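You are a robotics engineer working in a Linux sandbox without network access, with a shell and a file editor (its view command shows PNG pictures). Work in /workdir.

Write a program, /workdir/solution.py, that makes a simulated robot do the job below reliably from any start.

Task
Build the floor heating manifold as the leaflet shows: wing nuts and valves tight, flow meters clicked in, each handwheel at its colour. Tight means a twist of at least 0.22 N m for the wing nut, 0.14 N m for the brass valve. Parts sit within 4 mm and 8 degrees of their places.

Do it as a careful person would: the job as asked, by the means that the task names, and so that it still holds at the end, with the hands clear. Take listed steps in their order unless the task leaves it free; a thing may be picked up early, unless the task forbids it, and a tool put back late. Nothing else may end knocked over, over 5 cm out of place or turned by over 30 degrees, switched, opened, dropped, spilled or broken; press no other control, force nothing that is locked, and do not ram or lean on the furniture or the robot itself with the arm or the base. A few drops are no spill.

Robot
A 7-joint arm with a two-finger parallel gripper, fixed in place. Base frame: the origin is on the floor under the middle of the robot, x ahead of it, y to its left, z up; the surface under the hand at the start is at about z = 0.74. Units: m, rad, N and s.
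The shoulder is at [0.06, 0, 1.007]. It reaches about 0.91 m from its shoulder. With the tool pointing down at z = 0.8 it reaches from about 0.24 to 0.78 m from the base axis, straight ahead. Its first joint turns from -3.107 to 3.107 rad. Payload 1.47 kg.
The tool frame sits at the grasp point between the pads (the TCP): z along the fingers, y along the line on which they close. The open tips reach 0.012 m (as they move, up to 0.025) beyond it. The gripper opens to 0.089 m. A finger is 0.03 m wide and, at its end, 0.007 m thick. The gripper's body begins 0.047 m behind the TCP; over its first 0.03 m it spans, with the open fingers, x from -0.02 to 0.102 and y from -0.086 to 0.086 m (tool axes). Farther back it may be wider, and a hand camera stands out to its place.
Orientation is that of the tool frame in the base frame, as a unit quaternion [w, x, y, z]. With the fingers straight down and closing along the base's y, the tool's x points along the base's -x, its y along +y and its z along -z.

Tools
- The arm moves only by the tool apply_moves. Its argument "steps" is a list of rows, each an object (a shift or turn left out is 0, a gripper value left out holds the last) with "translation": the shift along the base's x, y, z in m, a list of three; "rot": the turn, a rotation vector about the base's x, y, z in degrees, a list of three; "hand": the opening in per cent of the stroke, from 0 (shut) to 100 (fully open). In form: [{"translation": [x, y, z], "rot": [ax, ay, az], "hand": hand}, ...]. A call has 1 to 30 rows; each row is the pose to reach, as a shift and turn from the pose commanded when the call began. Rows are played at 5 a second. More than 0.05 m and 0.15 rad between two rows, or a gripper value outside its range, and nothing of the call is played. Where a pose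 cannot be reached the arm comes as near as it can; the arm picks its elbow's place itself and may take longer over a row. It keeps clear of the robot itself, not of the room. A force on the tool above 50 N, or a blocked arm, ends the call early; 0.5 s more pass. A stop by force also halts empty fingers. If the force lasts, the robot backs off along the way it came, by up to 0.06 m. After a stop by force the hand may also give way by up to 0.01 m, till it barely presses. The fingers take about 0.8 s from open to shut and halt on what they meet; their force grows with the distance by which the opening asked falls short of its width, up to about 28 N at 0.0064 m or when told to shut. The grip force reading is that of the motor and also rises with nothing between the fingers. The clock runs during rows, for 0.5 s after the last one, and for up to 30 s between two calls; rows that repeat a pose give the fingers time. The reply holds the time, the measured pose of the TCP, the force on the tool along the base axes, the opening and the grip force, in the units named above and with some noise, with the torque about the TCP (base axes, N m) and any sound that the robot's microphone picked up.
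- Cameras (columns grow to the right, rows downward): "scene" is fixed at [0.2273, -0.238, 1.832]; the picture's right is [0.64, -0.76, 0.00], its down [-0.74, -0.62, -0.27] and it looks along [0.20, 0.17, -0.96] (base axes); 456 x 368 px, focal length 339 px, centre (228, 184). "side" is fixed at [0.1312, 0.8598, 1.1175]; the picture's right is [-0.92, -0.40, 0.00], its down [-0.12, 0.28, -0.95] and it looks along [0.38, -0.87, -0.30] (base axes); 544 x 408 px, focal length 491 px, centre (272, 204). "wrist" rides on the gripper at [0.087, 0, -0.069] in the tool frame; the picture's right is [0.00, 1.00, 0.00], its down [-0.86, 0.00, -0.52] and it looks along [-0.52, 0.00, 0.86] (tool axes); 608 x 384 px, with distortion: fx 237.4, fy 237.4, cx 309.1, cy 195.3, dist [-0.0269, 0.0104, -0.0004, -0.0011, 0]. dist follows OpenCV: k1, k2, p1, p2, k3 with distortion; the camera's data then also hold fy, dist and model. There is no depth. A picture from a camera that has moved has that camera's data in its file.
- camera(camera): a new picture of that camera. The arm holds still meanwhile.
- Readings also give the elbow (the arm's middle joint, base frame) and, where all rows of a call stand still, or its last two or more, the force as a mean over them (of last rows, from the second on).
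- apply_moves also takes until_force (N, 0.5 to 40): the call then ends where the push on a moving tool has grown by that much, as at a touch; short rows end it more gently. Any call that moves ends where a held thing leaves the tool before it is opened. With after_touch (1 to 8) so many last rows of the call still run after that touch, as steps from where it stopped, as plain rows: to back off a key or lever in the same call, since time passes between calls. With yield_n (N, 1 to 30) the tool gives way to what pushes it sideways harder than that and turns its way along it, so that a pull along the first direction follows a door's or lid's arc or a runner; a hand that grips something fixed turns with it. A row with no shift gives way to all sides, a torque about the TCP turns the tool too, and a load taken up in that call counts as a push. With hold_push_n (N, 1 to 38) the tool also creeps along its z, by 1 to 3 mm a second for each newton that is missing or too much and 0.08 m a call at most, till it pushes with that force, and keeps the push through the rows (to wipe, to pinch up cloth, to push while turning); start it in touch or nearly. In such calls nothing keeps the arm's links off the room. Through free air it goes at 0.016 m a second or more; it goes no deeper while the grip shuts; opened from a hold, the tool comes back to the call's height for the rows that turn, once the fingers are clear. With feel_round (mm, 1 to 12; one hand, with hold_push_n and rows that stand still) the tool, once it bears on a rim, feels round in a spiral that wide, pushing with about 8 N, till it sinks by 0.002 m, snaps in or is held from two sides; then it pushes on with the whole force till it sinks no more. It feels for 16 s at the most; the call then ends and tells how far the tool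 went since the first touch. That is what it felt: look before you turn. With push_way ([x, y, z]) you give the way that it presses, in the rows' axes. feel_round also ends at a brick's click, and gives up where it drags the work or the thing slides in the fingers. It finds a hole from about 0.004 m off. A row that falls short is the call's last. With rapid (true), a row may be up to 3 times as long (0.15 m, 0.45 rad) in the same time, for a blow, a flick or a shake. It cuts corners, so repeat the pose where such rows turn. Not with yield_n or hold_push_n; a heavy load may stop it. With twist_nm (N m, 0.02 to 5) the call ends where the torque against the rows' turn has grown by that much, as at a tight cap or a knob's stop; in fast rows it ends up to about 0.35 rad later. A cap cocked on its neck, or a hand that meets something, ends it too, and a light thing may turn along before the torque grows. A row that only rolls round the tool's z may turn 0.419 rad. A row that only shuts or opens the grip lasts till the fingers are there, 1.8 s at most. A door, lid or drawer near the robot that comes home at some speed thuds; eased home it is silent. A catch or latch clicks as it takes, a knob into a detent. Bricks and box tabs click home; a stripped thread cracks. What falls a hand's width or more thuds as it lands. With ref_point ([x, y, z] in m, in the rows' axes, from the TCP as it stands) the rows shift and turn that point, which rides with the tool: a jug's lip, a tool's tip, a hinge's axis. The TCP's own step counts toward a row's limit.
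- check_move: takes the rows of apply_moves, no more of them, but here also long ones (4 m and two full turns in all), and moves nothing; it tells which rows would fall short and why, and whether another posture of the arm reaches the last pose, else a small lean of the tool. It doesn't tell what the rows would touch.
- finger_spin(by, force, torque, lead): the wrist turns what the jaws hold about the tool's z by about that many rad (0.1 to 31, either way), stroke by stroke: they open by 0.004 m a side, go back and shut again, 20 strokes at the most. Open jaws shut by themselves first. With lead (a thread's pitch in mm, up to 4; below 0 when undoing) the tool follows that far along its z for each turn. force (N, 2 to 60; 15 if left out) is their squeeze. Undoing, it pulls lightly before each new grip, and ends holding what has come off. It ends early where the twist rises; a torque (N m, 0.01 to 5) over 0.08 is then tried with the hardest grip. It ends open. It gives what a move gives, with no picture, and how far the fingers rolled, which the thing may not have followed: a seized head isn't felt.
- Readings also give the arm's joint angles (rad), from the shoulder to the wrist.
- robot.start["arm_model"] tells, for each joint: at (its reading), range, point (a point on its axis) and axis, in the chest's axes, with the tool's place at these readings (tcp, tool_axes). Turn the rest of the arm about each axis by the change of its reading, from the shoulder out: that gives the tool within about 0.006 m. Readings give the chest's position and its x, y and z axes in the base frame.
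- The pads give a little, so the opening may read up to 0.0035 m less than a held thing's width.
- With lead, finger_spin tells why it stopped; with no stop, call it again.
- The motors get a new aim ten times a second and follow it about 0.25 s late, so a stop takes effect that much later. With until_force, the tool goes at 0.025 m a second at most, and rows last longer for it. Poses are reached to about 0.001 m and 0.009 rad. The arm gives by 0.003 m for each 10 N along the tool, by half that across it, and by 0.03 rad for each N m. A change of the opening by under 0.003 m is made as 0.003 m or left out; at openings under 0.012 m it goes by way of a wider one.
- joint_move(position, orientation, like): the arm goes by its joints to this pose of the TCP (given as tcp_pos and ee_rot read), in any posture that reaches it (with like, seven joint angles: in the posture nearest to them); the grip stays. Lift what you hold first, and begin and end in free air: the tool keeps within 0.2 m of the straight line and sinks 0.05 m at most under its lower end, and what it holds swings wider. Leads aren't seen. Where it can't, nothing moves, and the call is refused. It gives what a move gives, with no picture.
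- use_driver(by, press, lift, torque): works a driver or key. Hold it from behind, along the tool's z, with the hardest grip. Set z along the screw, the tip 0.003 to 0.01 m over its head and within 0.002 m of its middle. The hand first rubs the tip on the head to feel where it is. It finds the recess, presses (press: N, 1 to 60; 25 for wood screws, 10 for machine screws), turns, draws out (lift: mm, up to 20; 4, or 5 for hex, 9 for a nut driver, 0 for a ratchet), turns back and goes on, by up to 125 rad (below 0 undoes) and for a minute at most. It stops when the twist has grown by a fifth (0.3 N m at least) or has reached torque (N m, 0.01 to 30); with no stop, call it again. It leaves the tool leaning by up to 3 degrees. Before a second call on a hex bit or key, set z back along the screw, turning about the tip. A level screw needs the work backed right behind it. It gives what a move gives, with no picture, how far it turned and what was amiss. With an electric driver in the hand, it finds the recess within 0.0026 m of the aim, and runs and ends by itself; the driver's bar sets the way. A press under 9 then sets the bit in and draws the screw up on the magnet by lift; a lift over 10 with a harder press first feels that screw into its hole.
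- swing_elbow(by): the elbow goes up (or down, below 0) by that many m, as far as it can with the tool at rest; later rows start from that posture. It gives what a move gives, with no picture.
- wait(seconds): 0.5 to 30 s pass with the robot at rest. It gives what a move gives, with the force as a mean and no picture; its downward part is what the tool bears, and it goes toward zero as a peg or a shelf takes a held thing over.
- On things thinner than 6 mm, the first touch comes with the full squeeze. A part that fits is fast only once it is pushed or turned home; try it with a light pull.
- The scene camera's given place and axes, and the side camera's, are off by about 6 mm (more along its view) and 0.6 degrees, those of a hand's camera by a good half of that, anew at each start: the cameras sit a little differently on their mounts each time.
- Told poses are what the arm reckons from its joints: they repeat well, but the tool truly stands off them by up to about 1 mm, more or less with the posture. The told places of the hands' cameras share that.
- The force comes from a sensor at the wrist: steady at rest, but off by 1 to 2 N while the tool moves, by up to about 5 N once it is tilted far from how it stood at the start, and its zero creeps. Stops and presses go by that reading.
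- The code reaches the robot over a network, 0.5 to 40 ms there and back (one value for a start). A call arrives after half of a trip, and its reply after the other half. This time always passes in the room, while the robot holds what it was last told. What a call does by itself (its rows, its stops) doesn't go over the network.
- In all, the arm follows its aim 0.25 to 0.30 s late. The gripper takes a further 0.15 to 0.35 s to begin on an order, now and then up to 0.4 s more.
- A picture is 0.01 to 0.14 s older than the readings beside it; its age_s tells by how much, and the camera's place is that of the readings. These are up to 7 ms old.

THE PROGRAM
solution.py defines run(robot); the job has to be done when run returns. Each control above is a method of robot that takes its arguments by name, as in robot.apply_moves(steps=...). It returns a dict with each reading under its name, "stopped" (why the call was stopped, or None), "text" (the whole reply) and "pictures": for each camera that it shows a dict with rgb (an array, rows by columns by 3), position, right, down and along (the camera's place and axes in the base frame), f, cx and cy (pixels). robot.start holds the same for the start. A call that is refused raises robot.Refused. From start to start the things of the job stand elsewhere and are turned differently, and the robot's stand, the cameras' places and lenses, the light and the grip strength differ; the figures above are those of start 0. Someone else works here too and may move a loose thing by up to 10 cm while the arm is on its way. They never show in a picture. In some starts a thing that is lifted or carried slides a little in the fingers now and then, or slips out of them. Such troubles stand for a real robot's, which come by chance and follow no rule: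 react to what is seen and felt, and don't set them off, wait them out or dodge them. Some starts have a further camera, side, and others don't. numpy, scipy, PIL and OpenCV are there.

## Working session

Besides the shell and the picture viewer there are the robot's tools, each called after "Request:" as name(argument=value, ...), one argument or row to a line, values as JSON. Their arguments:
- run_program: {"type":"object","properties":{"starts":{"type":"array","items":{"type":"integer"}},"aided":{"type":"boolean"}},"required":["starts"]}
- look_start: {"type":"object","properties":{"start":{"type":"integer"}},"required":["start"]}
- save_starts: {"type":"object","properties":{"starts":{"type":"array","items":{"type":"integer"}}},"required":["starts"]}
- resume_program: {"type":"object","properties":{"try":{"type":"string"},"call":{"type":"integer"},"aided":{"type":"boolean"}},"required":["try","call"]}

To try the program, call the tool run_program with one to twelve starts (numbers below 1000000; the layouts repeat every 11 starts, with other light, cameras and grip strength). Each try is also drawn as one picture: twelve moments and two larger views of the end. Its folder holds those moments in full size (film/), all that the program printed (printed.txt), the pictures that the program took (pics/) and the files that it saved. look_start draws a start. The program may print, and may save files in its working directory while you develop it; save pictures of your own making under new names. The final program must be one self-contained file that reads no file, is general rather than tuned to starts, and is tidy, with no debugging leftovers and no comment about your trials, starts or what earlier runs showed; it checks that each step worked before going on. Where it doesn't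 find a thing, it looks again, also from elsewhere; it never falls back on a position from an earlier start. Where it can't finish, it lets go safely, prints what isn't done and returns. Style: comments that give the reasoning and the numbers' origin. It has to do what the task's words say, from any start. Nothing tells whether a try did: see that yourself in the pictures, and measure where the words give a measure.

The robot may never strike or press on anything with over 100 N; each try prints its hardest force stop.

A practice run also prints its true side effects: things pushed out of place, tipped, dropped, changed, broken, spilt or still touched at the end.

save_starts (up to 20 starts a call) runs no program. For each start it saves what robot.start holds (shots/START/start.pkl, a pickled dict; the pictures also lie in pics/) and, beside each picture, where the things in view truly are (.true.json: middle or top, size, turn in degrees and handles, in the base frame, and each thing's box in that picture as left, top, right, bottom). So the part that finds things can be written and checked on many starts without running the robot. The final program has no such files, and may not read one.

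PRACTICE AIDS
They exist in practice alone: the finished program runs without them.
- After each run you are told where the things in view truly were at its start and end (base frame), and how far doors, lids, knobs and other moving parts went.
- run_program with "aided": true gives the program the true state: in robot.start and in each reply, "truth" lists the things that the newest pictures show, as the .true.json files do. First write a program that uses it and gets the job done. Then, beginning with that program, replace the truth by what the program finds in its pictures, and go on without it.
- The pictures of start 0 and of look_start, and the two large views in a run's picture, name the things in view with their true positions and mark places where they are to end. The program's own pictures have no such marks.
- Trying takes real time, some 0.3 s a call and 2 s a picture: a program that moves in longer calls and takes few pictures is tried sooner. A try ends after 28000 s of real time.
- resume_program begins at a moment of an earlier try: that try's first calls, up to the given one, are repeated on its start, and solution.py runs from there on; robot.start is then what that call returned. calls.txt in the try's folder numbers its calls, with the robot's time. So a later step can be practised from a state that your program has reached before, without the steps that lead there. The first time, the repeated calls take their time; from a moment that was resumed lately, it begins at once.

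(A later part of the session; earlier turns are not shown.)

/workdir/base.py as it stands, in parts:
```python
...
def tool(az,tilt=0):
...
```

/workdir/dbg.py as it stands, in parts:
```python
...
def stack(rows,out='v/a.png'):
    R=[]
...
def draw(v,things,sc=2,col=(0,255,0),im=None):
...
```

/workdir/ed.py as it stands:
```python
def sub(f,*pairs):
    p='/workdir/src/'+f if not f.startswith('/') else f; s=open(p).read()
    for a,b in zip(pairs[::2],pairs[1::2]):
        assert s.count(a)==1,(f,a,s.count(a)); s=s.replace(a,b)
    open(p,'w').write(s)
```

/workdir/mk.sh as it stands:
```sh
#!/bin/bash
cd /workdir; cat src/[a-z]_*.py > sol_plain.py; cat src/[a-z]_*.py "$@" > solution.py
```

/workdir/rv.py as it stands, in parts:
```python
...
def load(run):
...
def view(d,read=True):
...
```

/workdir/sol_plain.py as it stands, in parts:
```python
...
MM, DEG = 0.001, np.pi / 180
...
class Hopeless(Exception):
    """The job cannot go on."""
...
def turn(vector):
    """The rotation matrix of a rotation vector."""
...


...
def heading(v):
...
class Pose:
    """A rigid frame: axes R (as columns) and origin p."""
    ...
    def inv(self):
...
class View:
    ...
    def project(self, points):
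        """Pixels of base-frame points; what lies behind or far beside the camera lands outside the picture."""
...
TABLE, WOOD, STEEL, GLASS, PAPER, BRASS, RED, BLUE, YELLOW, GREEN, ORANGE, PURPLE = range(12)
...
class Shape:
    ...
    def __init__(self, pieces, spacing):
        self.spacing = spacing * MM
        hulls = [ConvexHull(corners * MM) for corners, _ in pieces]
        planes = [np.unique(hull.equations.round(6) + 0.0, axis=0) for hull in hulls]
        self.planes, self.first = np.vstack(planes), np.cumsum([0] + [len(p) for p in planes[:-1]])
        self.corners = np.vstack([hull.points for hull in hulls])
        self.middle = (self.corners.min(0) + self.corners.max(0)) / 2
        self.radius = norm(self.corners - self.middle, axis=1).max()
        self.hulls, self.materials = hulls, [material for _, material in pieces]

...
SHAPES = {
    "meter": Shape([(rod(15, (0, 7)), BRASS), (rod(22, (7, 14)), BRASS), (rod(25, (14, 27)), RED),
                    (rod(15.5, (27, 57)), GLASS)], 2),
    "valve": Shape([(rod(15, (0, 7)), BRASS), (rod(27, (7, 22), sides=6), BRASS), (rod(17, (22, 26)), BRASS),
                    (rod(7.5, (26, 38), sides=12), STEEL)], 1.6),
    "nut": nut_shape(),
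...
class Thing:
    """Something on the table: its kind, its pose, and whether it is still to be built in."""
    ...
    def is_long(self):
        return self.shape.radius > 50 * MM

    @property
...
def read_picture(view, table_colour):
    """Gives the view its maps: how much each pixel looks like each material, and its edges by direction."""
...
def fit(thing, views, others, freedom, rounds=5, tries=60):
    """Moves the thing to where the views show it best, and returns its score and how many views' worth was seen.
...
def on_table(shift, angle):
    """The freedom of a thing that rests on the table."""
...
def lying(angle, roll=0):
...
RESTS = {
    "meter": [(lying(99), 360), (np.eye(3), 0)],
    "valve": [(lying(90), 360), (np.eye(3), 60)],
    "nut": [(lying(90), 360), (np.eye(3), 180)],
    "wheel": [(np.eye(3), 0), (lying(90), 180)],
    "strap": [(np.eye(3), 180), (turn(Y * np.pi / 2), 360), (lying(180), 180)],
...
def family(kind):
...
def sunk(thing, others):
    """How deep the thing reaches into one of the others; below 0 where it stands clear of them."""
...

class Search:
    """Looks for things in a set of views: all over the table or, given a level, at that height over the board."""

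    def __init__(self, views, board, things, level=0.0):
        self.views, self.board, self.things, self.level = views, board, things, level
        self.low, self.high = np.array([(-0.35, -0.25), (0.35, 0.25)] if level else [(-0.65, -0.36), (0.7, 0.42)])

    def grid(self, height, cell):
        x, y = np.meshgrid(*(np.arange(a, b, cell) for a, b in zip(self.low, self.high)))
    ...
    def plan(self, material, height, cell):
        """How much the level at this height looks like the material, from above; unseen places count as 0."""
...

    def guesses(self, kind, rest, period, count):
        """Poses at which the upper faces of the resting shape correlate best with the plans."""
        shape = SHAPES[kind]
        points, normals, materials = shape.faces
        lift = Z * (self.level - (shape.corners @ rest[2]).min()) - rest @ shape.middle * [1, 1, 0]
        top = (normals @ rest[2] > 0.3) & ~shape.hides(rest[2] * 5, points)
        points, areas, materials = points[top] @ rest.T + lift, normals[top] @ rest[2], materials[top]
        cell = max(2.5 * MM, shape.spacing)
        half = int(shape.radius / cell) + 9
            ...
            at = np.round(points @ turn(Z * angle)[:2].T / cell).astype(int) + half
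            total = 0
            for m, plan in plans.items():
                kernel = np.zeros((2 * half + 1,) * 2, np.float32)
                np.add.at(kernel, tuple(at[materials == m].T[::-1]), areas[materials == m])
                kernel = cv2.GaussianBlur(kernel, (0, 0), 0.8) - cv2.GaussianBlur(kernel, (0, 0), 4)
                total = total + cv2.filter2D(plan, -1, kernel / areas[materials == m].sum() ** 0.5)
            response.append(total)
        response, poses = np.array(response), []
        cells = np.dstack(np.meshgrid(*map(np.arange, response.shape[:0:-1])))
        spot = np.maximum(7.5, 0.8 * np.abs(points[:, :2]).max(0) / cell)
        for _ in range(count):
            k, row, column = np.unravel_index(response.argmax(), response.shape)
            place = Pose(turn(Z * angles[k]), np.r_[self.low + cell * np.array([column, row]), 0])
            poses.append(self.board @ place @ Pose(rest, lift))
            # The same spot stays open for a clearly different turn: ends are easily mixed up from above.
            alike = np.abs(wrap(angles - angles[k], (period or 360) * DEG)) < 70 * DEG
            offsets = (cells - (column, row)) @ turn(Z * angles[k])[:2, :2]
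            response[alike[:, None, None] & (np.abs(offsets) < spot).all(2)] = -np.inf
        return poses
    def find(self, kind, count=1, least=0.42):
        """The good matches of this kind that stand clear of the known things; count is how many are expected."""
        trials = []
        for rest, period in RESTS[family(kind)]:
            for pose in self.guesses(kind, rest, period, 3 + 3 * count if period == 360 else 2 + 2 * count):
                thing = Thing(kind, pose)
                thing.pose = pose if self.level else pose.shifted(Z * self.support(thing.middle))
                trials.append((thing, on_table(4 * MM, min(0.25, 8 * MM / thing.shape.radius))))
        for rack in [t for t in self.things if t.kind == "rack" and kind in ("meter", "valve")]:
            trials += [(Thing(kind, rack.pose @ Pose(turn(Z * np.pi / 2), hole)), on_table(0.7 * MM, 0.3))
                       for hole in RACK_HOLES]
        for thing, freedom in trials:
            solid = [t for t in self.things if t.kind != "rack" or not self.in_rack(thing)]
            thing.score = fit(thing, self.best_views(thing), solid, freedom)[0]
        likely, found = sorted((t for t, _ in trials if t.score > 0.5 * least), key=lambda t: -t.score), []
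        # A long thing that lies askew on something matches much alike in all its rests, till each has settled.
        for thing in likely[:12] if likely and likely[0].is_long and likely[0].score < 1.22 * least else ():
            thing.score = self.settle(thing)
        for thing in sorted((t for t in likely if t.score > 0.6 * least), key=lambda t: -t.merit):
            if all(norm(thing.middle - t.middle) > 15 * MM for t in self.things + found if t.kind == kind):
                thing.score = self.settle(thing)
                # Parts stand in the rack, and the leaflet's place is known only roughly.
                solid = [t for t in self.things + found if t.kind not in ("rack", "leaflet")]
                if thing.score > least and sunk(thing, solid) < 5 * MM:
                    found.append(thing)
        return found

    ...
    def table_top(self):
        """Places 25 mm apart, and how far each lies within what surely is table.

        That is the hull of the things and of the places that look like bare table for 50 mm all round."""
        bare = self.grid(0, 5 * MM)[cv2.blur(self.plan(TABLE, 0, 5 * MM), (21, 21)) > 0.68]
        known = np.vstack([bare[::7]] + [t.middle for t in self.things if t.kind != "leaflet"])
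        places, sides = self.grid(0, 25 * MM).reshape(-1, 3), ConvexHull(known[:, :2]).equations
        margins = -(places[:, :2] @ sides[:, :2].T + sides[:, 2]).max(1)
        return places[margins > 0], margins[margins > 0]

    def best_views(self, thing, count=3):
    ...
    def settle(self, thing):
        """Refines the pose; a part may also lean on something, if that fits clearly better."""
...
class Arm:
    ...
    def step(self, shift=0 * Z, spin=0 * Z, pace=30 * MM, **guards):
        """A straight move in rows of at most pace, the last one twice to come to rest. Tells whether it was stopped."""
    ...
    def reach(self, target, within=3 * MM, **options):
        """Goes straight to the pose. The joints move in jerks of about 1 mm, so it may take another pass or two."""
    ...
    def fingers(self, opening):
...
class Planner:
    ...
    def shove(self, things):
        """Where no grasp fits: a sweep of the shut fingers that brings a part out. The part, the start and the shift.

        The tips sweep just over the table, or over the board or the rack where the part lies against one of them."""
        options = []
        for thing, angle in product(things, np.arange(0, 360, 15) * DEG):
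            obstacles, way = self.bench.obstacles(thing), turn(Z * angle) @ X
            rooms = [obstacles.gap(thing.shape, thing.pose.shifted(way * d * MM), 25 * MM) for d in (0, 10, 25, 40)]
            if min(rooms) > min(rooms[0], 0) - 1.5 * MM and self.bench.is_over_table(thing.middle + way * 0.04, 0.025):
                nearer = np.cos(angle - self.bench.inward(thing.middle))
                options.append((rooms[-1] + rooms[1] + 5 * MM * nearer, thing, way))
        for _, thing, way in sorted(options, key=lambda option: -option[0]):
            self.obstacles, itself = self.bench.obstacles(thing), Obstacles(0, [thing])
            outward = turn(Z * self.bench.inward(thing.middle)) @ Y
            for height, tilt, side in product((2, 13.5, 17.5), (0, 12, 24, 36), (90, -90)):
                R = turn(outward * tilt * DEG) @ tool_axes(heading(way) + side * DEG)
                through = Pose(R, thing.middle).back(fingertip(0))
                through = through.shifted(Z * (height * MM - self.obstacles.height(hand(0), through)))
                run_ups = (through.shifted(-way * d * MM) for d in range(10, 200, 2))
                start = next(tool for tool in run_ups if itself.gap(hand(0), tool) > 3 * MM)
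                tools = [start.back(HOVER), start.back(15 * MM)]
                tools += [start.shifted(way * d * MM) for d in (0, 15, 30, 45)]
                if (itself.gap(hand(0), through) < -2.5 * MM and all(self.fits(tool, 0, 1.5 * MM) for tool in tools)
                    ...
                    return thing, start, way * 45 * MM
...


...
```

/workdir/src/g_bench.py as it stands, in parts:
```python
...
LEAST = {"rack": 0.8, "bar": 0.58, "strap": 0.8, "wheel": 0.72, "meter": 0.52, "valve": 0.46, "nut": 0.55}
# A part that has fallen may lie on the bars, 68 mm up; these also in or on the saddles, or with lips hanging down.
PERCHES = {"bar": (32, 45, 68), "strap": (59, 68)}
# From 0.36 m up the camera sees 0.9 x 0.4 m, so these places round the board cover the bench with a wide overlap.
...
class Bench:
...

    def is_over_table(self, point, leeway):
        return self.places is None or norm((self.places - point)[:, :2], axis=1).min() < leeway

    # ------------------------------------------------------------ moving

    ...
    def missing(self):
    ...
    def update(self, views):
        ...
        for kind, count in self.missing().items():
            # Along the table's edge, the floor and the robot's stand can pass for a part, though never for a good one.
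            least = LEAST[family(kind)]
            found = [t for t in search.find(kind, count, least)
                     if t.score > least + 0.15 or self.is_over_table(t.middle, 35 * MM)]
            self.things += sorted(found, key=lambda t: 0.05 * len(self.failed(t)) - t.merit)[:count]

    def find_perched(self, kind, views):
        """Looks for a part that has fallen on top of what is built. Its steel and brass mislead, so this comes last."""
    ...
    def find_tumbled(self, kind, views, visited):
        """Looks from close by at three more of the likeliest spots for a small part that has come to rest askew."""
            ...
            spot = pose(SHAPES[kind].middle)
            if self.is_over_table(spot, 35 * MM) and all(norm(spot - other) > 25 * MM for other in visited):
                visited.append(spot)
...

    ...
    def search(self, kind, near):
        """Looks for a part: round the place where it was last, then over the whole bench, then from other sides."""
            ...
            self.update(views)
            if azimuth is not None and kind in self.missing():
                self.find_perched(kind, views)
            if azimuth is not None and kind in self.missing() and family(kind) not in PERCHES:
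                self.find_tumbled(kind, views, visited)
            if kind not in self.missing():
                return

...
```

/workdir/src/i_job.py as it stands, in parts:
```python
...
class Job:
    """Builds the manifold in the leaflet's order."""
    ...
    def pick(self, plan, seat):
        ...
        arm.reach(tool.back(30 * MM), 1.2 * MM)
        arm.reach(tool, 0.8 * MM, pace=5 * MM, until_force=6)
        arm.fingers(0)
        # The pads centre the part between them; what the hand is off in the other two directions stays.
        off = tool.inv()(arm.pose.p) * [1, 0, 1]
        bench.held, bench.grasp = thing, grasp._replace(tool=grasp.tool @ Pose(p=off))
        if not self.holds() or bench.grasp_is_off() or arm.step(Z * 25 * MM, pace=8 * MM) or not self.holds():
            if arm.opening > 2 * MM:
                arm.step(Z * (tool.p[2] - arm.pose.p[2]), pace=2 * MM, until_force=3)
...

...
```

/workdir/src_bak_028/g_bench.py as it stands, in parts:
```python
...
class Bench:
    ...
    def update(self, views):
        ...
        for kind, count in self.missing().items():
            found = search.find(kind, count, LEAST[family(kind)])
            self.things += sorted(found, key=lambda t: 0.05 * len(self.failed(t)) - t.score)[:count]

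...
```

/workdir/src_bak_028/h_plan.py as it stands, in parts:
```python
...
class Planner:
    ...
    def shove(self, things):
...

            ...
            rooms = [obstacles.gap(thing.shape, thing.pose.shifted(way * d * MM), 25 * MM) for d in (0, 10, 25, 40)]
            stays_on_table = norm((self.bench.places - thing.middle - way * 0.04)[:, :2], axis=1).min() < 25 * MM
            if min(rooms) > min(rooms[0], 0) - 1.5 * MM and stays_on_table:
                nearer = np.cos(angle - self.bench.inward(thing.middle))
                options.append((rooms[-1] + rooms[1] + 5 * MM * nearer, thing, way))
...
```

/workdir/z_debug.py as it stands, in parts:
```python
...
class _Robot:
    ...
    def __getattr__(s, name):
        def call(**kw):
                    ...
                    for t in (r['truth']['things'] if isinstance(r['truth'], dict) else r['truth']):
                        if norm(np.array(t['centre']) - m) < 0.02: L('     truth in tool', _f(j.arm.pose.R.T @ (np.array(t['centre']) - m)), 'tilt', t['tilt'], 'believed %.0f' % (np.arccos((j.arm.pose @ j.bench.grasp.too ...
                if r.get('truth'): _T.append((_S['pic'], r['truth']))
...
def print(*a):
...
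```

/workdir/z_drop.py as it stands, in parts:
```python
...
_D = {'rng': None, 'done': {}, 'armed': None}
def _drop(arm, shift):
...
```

```bash
cd /workdir && python3 dr.py 029 420
```

```text
029_start152 
  DROP nut rise 527,-136,102 =>p31(528,-113,8 y36 t90) c(300,-169,8 t89 0.99) stand c(625,-137,10 t0 0.69) build 
  DROP nut rise 625,-137,107 =>p40(632,-128,11 y-158 t0) c(633,-129,10 t0 0.67) build 
  DROP nut rise 632,-129,84 =>p45(528,-113,8 y36 t90) PERCH c(528,-115,8 t89 0.97) stand c(525,-135,10 t0 0.69) build DONE <none is in reach> PERCH c(-121,-63,78 t0 0.67) stand < as it should be> PERCH <none is in reach> PERCH <none is in reach> PERCH <none is in reach> PERCH <none is in reach> PERCH <none is in reach> PERCH <none is in reach> PERCH <none is in reach> PERCH <none is in reach> PERCH <none is in reach>
029_start153 
  DROP nut swing 556,-119,139 =>p33(644,-94,11 y-159 t0) c(645,-92,10 t0 0.01 NO) <not where it was> c(602,-125,10 t0 0.64) build 
  DROP nut rise 602,-126,114 =>p42(298,-112,8 y6 t90) c(294,-47,11 t0 0.95) build 
  DROP purple wheel rise 294,-46,87 =>p53(269,-78,15 y-91 t80) c(361,-139,11 t0 0.63) build 
  DROP yellow wheel swing 377,-117,111 =>p59(341,-104,11 y-19 t0) c(342,-103,11 t0 0.78) build c(272,-78,15 t90 0.93) stand <none is in reach> c(315,-115,10 t0 0.50) stand < as it should be> PERCH c(-123,64,78 t0 0.59) stand < as it should be> PERCH c(-128,-61,78 t0 0.65) stand < as it should be> T0.41 shove PERCH c(297,-118,8 t90 0.99) stand c(275,-61,10 t0 0.69) build 
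  DROP nut seat -121,8,122 < as it should be> =>p122(-80,19,23 y58 t0) <none is in reach> c(353,-250,10 t0 0.44) build < as it should be> <none is in reach>+ c(354,-237,10 t0 0.04 NO) <not where it was> T0.39 PERCH <none is in reach>
029_start154 
  DROP nut rise -302,-10,90 PERCH c(114,62,78 t0 0.58) stand < as it should be> c(204,-249,10 t0 0.35 NO) <not where it was> PERCH c(117,-144,8 t90 1.02) lay 
  DROP nut rise 118,-144,108 c(214,-129,11 t0 0.93) build 
  DROP green wheel swing -129,33,150 =>p61(-377,-78,15 y139 t80) c(194,-144,10 t0 0.72) build DONE <none is in reach> shove c(-431,-26,8 t91 0.89) stand < as it should be> shove shove c(45,-254,10 t0 -0.00 NO) <not where it was> shove shove shove shove shove c(-234,-93,8 t89 0.94) stand 
  DROP nut rise -223,-94,94 =>p109(-212,-73,8 y0 t90) c(-212,-73,8 t88 0.77) stand <opped on its way> c(-212,-73,8 t88 0.84) stand <opped on its way> c(-212,-73,8 t88 0.85) stand <opped on its way> c(-212,-73,8 t88 0.87) stand <opped on its way> c(-212,-73,8 t88 0.89) stand <opped on its way> c(-213,-73,8 t88 0.78) stand <opped on its way> c(-213,-73,8 t88 0.76) lay c(-283,9,8 t90 0.91) stand
029_start155 
  DROP nut swing 344,-189,134 =>p28(273,-204,7 y-64 t90) PERCH c(-132,62,78 t0 0.65) stand < as it should be> T0.53 T0.28 PERCH c(-126,-63,78 t0 0.69) stand < as it should be> PERCH c(111,61,78 t0 0.49) stand < as it should be> PERCH c(125,-66,78 t0 0.61) stand < as it should be> shove PERCH c(-124,51,78 t0 0.73) stand < as it should be> T0.51 T0.33 PERCH c(273,-202,8 t90 1.00) stand 
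  DROP nut swing 358,-156,138 =>p119(451,-153,7 y-57 t90) c(451,-153,8 t92 0.94) stand < as it should be> shove c(448,-160,8 t90 0.94) stand c(547,-134,10 t0 0.71) build 
  DROP nut rise 547,-134,103 =>p135(543,-111,7 y5 t90) c(543,-111,8 t90 0.95) stand c(549,-139,10 t0 0.71) build 
  DROP nut seat -122,-5,123 =>p144(-119,-21,84 y-113 t0) c(412,-257,10 t0 0.40) build < as it should be> <none is in reach>+ c(265,-256,8 t90 0.36 NO) <not where it was> T0.43 PERCH <none is in reach> T0.28 <none is in reach>
029_start156 
  DROP nut swing 259,-144,122 =>p34(372,-132,7 y145 t90) shove c(339,-121,8 t88 1.07) stand 
  DROP nut swing 361,-149,113 =>p43(406,-197,6 y106 t120) c(407,-198,8 t91 0.67) stand 
  DROP nut swing 421,-188,109 =>p49(471,-101,6 y76 t120) shove c(450,-124,8 t93 1.05) stand < as it should be> shove c(434,-141,8 t92 1.02) stand < as it should be> c(432,-136,9 t84 0.95) stand c(552,-138,10 t0 0.71) build 
  DROP nut seat 114,4,123 =>p72(96,-26,22 y-72 t0) PERCH <none is in reach>++++ PERCH <none is in reach> c(-18,-246,10 t0 0.31 NO) <not where it was> PERCH <none is in reach>++
029_start157 
  DROP nut rise 223,-152,87 =>p28(334,-185,7 y-134 t90) PERCH c(333,-185,8 t90 1.01) stand 
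  DROP nut swing 339,-178,121 =>p39(218,-414,-733 y14 t120) PERCH <none is in reach> PERCH <none is in reach> T0.52 PERCH c(-125,52,78 t0 0.67) stand < as it should be> PERCH c(-132,-63,75 t6 0.74) stand < as it should be> PERCH <none is in reach> PERCH <none is in reach> T0.26 <none is in reach> PERCH <none is in reach> PERCH <none is in reach> PERCH <none is in reach> PERCH <none is in reach> T0.29 T0.27 <none is i
```

```bash
cd /workdir && cat x19.py | head -20 | cut -c1-220; python3 x19.py 2>&1 | tail -32 | cut -c1-120
```

```text
import glob,re,collections
C=collections.Counter(); K=collections.Counter(); runs=0; lifts=0
for f in sorted(glob.glob('runs/01[6-9]_*/log.txt')+glob.glob('runs/02[025-9]_*/log.txt')):
    L=open(f).read().split('\n'); runs+=1; kind=None; t0=None; held=False
    for i,l in enumerate(L):
        if l.startswith('best ') and 'None' not in l: kind=l.split()[1]; purpose=l.split()[-2]
        m=re.match(r'\s+#(\d+) t(\d+) (\S+).*?\[(\S+) (\S+) (\S+)\].* o (\S+)',l)
        if not m: continue
        who,o,t=m.group(3),float(m.group(7)),int(m.group(2))
        if who.startswith('fingers<pick') and i+1<len(L) and 'swing' not in L[i+1] and 'reach<' not in L[i+1]:
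            if o>2: held=True; t0=t; lifts+=1; prev=None
        elif who.startswith('fingers'): held=False
        elif held and o<2:
            held=False; C[who.split('<')[0]+'<'+who.split('<')[1]]+=1; K[kind]+=1; print(f[5:17],kind,purpose,'+%ds'%(t-t0),who[:22],m.group(4),m.group(5),m.group(6))
print(runs,lifts,C,K)
019_start110 nut lay +1s pick<install<build 118.9 -144.2 53.0
020_start115 valve build +3s reach<travel<fasten 293.2 26.2 199.3
020_start115 valve build +5s swing<travel<fasten 209.7 31.2 202.8
020_start117 meter stand +3s reach<travel<put_down 283.9 218.2 169.8
020_start117 valve lay +3s reach<travel<put_down 195.0 -2.4 110.4
020_start117 valve stand +4s reach<travel<put_down 221.5 -62.2 139.8
020_start121 valve build +1s pick<advance<install 298.1 26.6 70.1
022_start122 meter stand +4s reach<travel<put_down 505.4 -87.5 199.7
022_start129 meter build +5s swing<travel<fasten 50.8 71.5 170.0
022_start129 valve build +2s pick<advance<install 575.1 -134.2 60.1
022_start130 valve stand +4s reach<travel<put_down 252.4 -28.9 169.8
025_start125 valve lay +2s pick<advance<install 235.4 -17.0 51.8
025_start131 valve build +3s reach<travel<fasten 237.6 18.8 163.8
025_start131 valve build +7s swing<travel<fasten 162.5 41.6 191.7
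025_start131 valve build +2s pick<advance<install 551.0 -10.1 59.6
025_start135 blue build +3s reach<travel<fasten -261.3 -18.5 169.0
025_start135 blue build +6s reach<travel<fasten -0.1 -51.3 158.1
025_start136 valve build +2s pick<advance<install 449.8 -83.0 62.1
025_start137 meter stand +2s pick<advance<install 192.4 129.8 56.4
025_start139 valve build +3s pick<advance<install 292.0 25.0 71.4
026_start134 strap build +4s reach<_reach<travel 598.9 -136.0 139.2
027_start132 blue build +3s reach<travel<fasten -255.0 39.8 170.8
027_start136 strap lay +1s pick<advance<_install -104.2 -180.9 54.8
027_start137 strap build +2s pick<advance<install -124.7 0.2 114.6
028_start141 strap build +3s reach<travel<fasten 117.0 -174.3 139.4
028_start141 valve build +2s pick<advance<install 524.4 -133.3 59.7
028_start142 meter stand +2s reach<travel<put_down 153.9 156.3 64.2
028_start146 valve build +3s reach<travel<fasten 401.2 25.7 200.2
028_start146 valve build +3s pick<advance<install 452.2 -135.1 62.8
028_start149 strap stand +3s reach<travel<put_down 127.8 -143.5 140.9
029_start153 blue build +3s reach<_reach<travel -223.3 -26.0 154.3
77 1651 Counter({'reach<travel': 16, 'pick<advance': 11, 'pick<install': 4, 'swing<travel': 3, 'reach<_reach': 2}) Count
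```

```bash
cd /workdir && cat > x27.py <<'E'
from rv import *
def one(run):
    D=load(run); n0=min(n for n,d in D.items() if d['who']=='confirm'); T=view(D[n0],False)[1]; board=T[0].pose; Vs=[]
    for n in [n for n in D if n<n0][-5:]:
        v=view(D[n],False)[0]; v.camera=v.tool@Pose(*D[n0]['tool']).inv()@Pose(*D[n0]['camera']); read_picture(v,D[n0]['colour']); Vs.append(v)
    S=Search(Vs,board,T); P=S.plan(TABLE,0,5*MM); im=np.dstack([P*200]*3).astype('u1'); G=S.grid(0,5*MM)
    for win,thr,col in (21,0.68,(0,0,255)),(5,0.6,(0,255,0)):
        pts=np.argwhere(cv2.blur(P,(win,win))>thr)[:,::-1].astype('i4'); cv2.polylines(im,[cv2.convexHull(pts)],True,col,1)
    return np.ascontiguousarray(im[::-1])
if __name__=='__main__':
    from multiprocessing import Pool
    with Pool(2) as p: I=p.map(one,['028_start%d'%k for k in range(141,152)]+['029_start155'])
    stack([I[i:i+4] for i in range(0,12,4)])
E
OMP_NUM_THREADS=1 python3 x27.py
```

```text
(no output)
```

View /workdir/v/a.png

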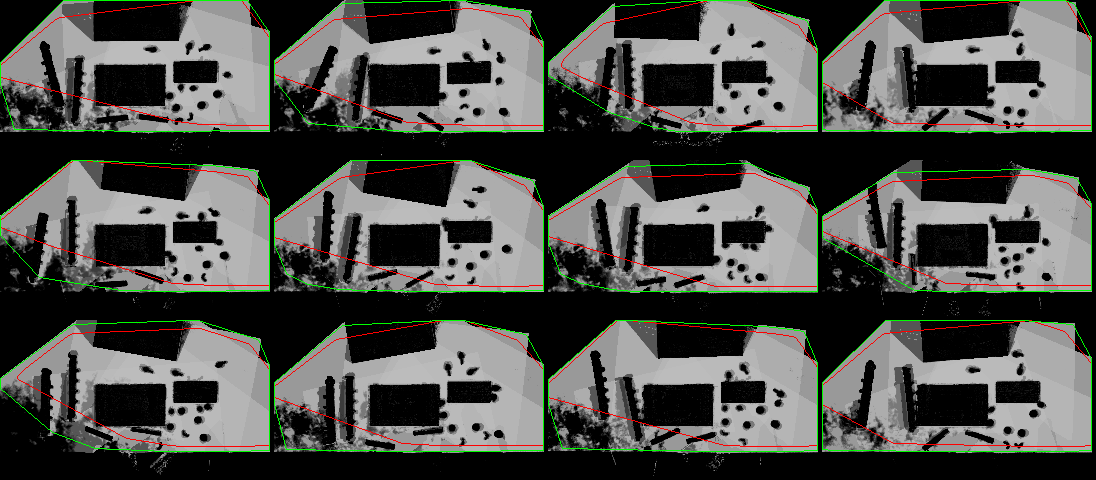

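```bash
cd /workdir && cat > /tmp/e1.py <<'E'
from ed import sub
sub('e_find.py',
'''    def guesses(self, kind, rest, period, count):''','''    def outline(self, window, share):
        """The sides of the hull of the things and of the places that have this share of bare table round them."""
        bare = self.grid(0, 5 * MM)[cv2.blur(self.plan(TABLE, 0, 5 * MM), (window // 5,) * 2) > share]
        known = [t.middle for t in self.things if t.kind != "leaflet"]
        return ConvexHull(np.vstack([bare[::3], self.board(SHAPES["board"].corners), *known])[:, :2]).equations

    @cached_property
    def table_edge(self):
        return self.outline(25, 0.6)

    def is_off_table(self, points):
        """Beyond the table's edge, the floor and the robot's stand can pass for a part, though never for a good one."""
        return inset(points, self.table_edge) < 3 * MM

    def guesses(self, kind, rest, period, count):''',
'''        response, poses = np.array(response), []
''','''        response, poses = np.array(response), []
        if not shape.is_long:
            response[:, self.is_off_table(self.grid(0, cell))] *= 0.4
''',
'''                thing.score = self.settle(thing)
                # Parts''','''                thing.score = self.settle(thing) - 0.15 * (not thing.is_long and self.is_off_table(thing.middle))
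                # Parts''',
'''        """Places 25 mm apart, and how far each lies within what surely is table.

        That is the hull of the things and of the places that look like bare table for 50 mm all round."""
        bare = self.grid(0, 5 * MM)[cv2.blur(self.plan(TABLE, 0, 5 * MM), (21, 21)) > 0.68]
        known = np.vstack([bare[::7]] + [t.middle for t in self.things if t.kind != "leaflet"])
        places, sides = self.grid(0, 25 * MM).reshape(-1, 3), ConvexHull(known[:, :2]).equations
        margins = -(places[:, :2] @ sides[:, :2].T + sides[:, 2]).max(1)
''','''        """Places 25 mm apart, and how far each lies within what surely is table: bare for 50 mm all round."""
        places = self.grid(0, 25 * MM).reshape(-1, 3)
        margins = inset(places, self.outline(105, 0.68))
''',
'''class Search:''','''def inset(points, sides):
    """How far points lie within a convex outline on the table."""
    return -(points[..., :2] @ sides[:, :2].T + sides[:, 2]).max(-1)


class Search:''')
sub('c_shapes.py',
'''        self.hulls, self.materials = hulls''','''        self.is_long = self.radius > 50 * MM
        self.hulls, self.materials = hulls''',
'''        return self.shape.radius > 50 * MM
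''','''        return self.shape.is_long
''')
sub('g_bench.py',
'''
    def is_over_table(self, point, leeway):
        return self.places is None or norm((self.places - point)[:, :2], axis=1).min() < leeway
''','',
'''            # Along the table's edge, the floor and the robot's stand can pass for a part, though never for a good one.
            least = LEAST[family(kind)]
            found = [t for t in search.find(kind, count, least)
                     if t.score > least + 0.15 or self.is_over_table(t.middle, 35 * MM)]
''','''            found = search.find(kind, count, LEAST[family(kind)])
''',
'''if self.is_over_table(spot, 35 * MM) and all(''','''if not search.is_off_table(spot) and all(''',
'''            if azimuth is not None and kind in self.missing():
                self.find_perched(kind, views)
            if azimuth is not None and kind in self.missing() and family(kind) not in PERCHES:
                self.find_tumbled(kind, views, visited)
''','''            if azimuth is not None and kind in self.missing() and not SHAPES[kind].is_long:
                self.find_tumbled(kind, views, visited)
            if azimuth is not None and kind in self.missing():
                self.find_perched(kind, views)
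''',
'''# A part that has fallen may lie on the bars, 68 mm up; these also in or on the saddles, or with lips hanging down.
PERCHES = {"bar": (32, 45, 68), "strap": (59, 68)}''','''# A part that has fallen may lie on the bars, 68 mm up; a bar also in or on the saddles, a strap with its lips
# hanging down. A nut up there could not be told from the steel under it.
PERCHES = {"bar": (32, 45, 68), "strap": (59, 68), "nut": ()}''')
sub('h_plan.py',
'''            if min(rooms) > min(rooms[0], 0) - 1.5 * MM and self.bench.is_over_table(thing.middle + way * 0.04, 0.025):
''','''            stays_on_table = norm((self.bench.places - thing.middle - way * 0.04)[:, :2], axis=1).min() < 25 * MM
            if min(rooms) > min(rooms[0], 0) - 1.5 * MM and stays_on_table:
''')
E
python3 /tmp/e1.py; ./mk.sh z_debug.py; awk 'length>120' sol_plain.py; cat > x25.py <<'E'
from rv import *
import time
for run,pics in ('028_start151',(31,32,33)),('029_start155',(28,29,30)),('029_start157',(28,29,30)),('029_start154',(28,29,30)):
    D=load(run); Vs=[view(D[n])[0] for n in pics]; T=[Thing(k,Pose(R,p),l) for k,R,p,l,h in D[pics[1]]['things']]; board=T[0].pose
    S=Search(Vs,board,T); t0=time.time(); print(run,[(round(float(t.score),2),(board.inv()(t.middle)*1000).round().tolist()) for t in S.find('nut',1,0.45)],'%.0fs'%(time.time()-t0),[(board.inv()(Thing('nut',p).middle)[:2]*1000).round().astype(int).tolist() for p in S.guesses('nut',*RESTS['nut'][1],3)])
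E
OMP_NUM_THREADS=1 python3 x25.py; grep -B4 -m2 "TROUBLE nut: the hand was stopped" runs/029_start154/log.txt | cut -c1-210
```

```text
028_start151 [(0.48, [-175.0, -1.0, 23.0])] 2s [[55, -232], [-178, -2], [52, -232]]
029_start155 [] 2s [[280, -215], [270, -192], [348, 225]]
029_start157 [(0.49, [321.0, -194.0, 10.0])] 2s [[322, -192], [340, -172], [340, -175]]
029_start154 [(0.68, [108.0, -133.0, 10.0]), (0.54, [700.0, -132.0, 8.0]), (0.49, [693.0, 75.0, 8.0])] 1s [[100, -132], [98, -132], [460, -87]]
  #595 t1033 swing<_swing<travel  [-212.3 -84.2 140.5] q7 -2.48 F [-0.1 0.5 0.7] Tz 0.01 o 50.8  
  #596 t1034 reach<_reach<travel  [-213.6 -85.3 78.5] q7 -2.47 F [0.1 0.3 0.9] Tz 0.01 o 50.8  
  #597 t1035 reach<_reach<pick  [-212.2 -83.8 54.2] q7 -2.44 F [0.0 0.4 0.9] Tz 0.01 o 50.8  
  #598 t1038 reach<_reach<pick {'until_force': 6} [-212.7 -84.3 27.1] q7 -2.48 F [0.0 0.4 1.5] Tz 0.01 o 50.8 STOP 
TROUBLE nut: the hand was stopped on its way; looking again
--
best nut [-212.1 -73.4 8.4] tilt 88 cost 17.6 w 42.0 open 48.0 stand (0.3s)
  #612 t1062 fingers<pick<_pick  [-212.6 -87.3 79.6] q7 -2.52 F [0.2 0.7 0.7] Tz 0.01 o 47.5  
  #613 t1063 reach<_reach<pick  [-210.8 -87.7 53.8] q7 -2.56 F [-0.3 0.1 0.8] Tz 0.01 o 47.5  
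  #614 t1065 reach<_reach<pick {'until_force': 6} [-211.5 -87.6 27.3] q7 -2.56 F [-0.4 -0.1 1.6] Tz -0.01 o 48.1 STOP 
TROUBLE nut: the hand was stopped on its way; looking again
```

```bash
cd /workdir && cat > x25.py <<'E'
from rv import *
rows=[]
for run,pics,p,yaw in ('029_start155',(28,29,30),(273,-204,7),-64),('029_start157',(28,29,30),(334,-185,7),-134):
    D=load(run); Vs=[view(D[n])[0] for n in pics]; T=[Thing(k,Pose(R,p),l) for k,R,p,l,h in D[pics[1]]['things']]; board=T[0].pose
    S=Search(Vs,board,T); c=board(np.array(p)*MM); o=[]
    for a in range(0,360,20):
        R=board.R@turn(Z*a*DEG)@lying(90); t=Thing('nut',Pose(R,c+Z*MM-R@SHAPES['nut'].middle)); o.append((round(float(fit(t,Vs,T,on_table(2*MM,0.15))[0]),2),a,t))
    s,a,t=max(o,key=lambda x:x[0]); print(run,s,a,'guesses',[(*(board.inv()(Thing('nut',p).middle)[:2]*1000).round().astype(int).tolist(),round(heading(board.R.T@p.R[:,0])/DEG)) for p in S.guesses('nut',*RESTS['nut'][0],8)])
    ims=[]
    for v in Vs:
        k=(v.project(c[None])[0]*3).astype(int)
        for im in draw(v,[],3), cv2.resize(np.dstack([v.looks[STEEL]*255]*3).astype('u1'),None,fx=3,fy=3):
            im=cv2.copyMakeBorder(im,90,90,90,90,0); ims.append(np.ascontiguousarray(im[k[1]:k[1]+180,k[0]:k[0]+180]))
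    rows.append(ims)
stack(rows)
E
OMP_NUM_THREADS=1 python3 x25.py
```

```text
029_start155 0.95 300 guesses [(277, -202, -72), (270, -205, 108), (267, -187, -162), (277, -213, -144), (345, 232, -162), (282, -232, 108), (335, 222, 18), (270, -195, 0)]
029_start157 1.18 220 guesses [(333, -182, -126), (330, -182, 54), (330, -202, -54), (315, -197, 18), (315, -185, 126), (352, -180, 162), (348, -162, 54), (330, -170, -18)]
```

```bash
cd /workdir && cat > x25.py <<'E'
from rv import *
for run,pics in ('029_start155',(28,29,30)),('029_start157',(28,29,30)):
    D=load(run); Vs=[view(D[n])[0] for n in pics]; T=[Thing(k,Pose(R,p),l) for k,R,p,l,h in D[pics[1]]['things']]; board=T[0].pose
    S=Search(Vs,board,T); print([(board.inv()(t.middle)*1000).round().tolist() for t in T if t.kind=='nut'])
    for p in S.guesses('nut',*RESTS['nut'][0],2):
        t=Thing('nut',p); s=fit(t,S.best_views(t),T,on_table(4*MM,0.25))[0]; print('%.2f'%s,'%.2f'%S.settle(t),(board.inv()(t.middle)*1000).round(),'sunk %.1f'%(1000*sunk(t,T)),S.is_off_table(t.middle))
E
OMP_NUM_THREADS=1 python3 x25.py; grep -n -m3 -A2 "INJECT nut" runs/029_start157/log.txt | cut -c1-100; grep -m1 "^update.*missing {'nut'" runs/029_start157/log.txt | grep -o "missing {[^}]*}\|nut \[[^;]*"
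```

```text
[[273.0, -204.0, 8.0]]
0.88 0.95 [ 274. -204.    8.] sunk 5.0 False
0.49 0.53 [ 266. -208.    8.] sunk 1.5 False
[[334.0, -185.0, 8.0]]
1.03 1.08 [ 333. -185.    8.] sunk 5.1 False
0.46 0.44 [ 328. -180.    8.] sunk 1.5 False
155:INJECT nut ('rise', 0.5297495643244708) [223.4 -152.5 87.0]
156-  #117 t186 _drop<_reach<travel  [223.3 -153.2 130.0] q7 -0.75 F [0.4 -0.1 -0.1] Tz -0.02 o 45.2
157-  #118 t188 fingers<_drop<_reach  [223.3 -153.2 129.9] q7 -0.75 F [0.5 0.1 -0.1] Tz -0.02 o 0.0 
--
200:INJECT nut ('swing', 0.5201724200311787) [339.2 -178.3 121.2]
201-  #149 t242 _drop<_swing<travel  [409.1 -142.9 121.7] q7 -1.76 F [0.1 -0.2 0.3] Tz -0.01 o 45.2 
202-  #150 t243 fingers<_drop<_swing  [409.3 -142.8 121.7] q7 -1.76 F [0.1 -0.2 0.3] Tz -0.02 o 0.0 
missing {'nut': 1}
nut [333.4 -185.5 8.0] tilt 90 0.87 (3.6s)
```

```bash
cd /workdir && cat > /tmp/e1.py <<'E'
from ed import sub
sub('i_job.py',
'''        arm.reach(tool, 0.8 * MM, pace=5 * MM, until_force=6)
        arm.fingers(0)
''','''        try:
            arm.reach(tool, 0.8 * MM, pace=5 * MM, until_force=6)
        except Trouble:
            if norm(arm.pose.p - tool.p) > 3 * MM:  # nearer than that, the tips have only met the table
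                raise
        arm.fingers(0)
''')
E
python3 /tmp/e1.py; cat > z_q2.py <<'E'
_SEED = 2; _QUOTA = {'bar': 1, 'strap': 1, 'nut': 0, 'meter': 4, 'valve': 5, 'wheel': 0}
_engage0 = Job.engage; _E = {}
def _engage(s, kind, height):
    r = _D['rng']
    if kind == 'valve' and not _E and sum(t.kind == kind and not t.loose for t in s.bench.things) == 3:
        _E[kind] = 1; a = r.uniform(0, 7); _D['armed'] = ('seat', 0.0)
        s.arm.step(np.array([np.cos(a), np.sin(a), 0]) * r.uniform(5, 14) * MM + Z * 15 * MM); _drop(s.arm, 0 * Z)
    return _engage0(s, kind, height)
Job.engage = _engage
_install0 = Job.install
def _install(s, kind, *a):
    if 'wheel' in kind: raise Hopeless('end of test')
    return _install0(s, kind, *a)
Job.install = _install
E
sed -i 's/np.arccos((j.arm.pose @ j.bench.grasp.tool.inv()).R\[2, 2\])/np.arccos(np.clip((j.arm.pose @ j.bench.grasp.tool.inv()).R[2, 2], -1, 1))/' z_debug.py
sed -i "s/'bar': 1, 'strap': 1/'bar': 0, 'strap': 0/" z_q2.py
./mk.sh z_debug.py z_drop.py z_q2.py && python3 -c "import solution" && rm -f log.txt
```

```text
(no output)
```

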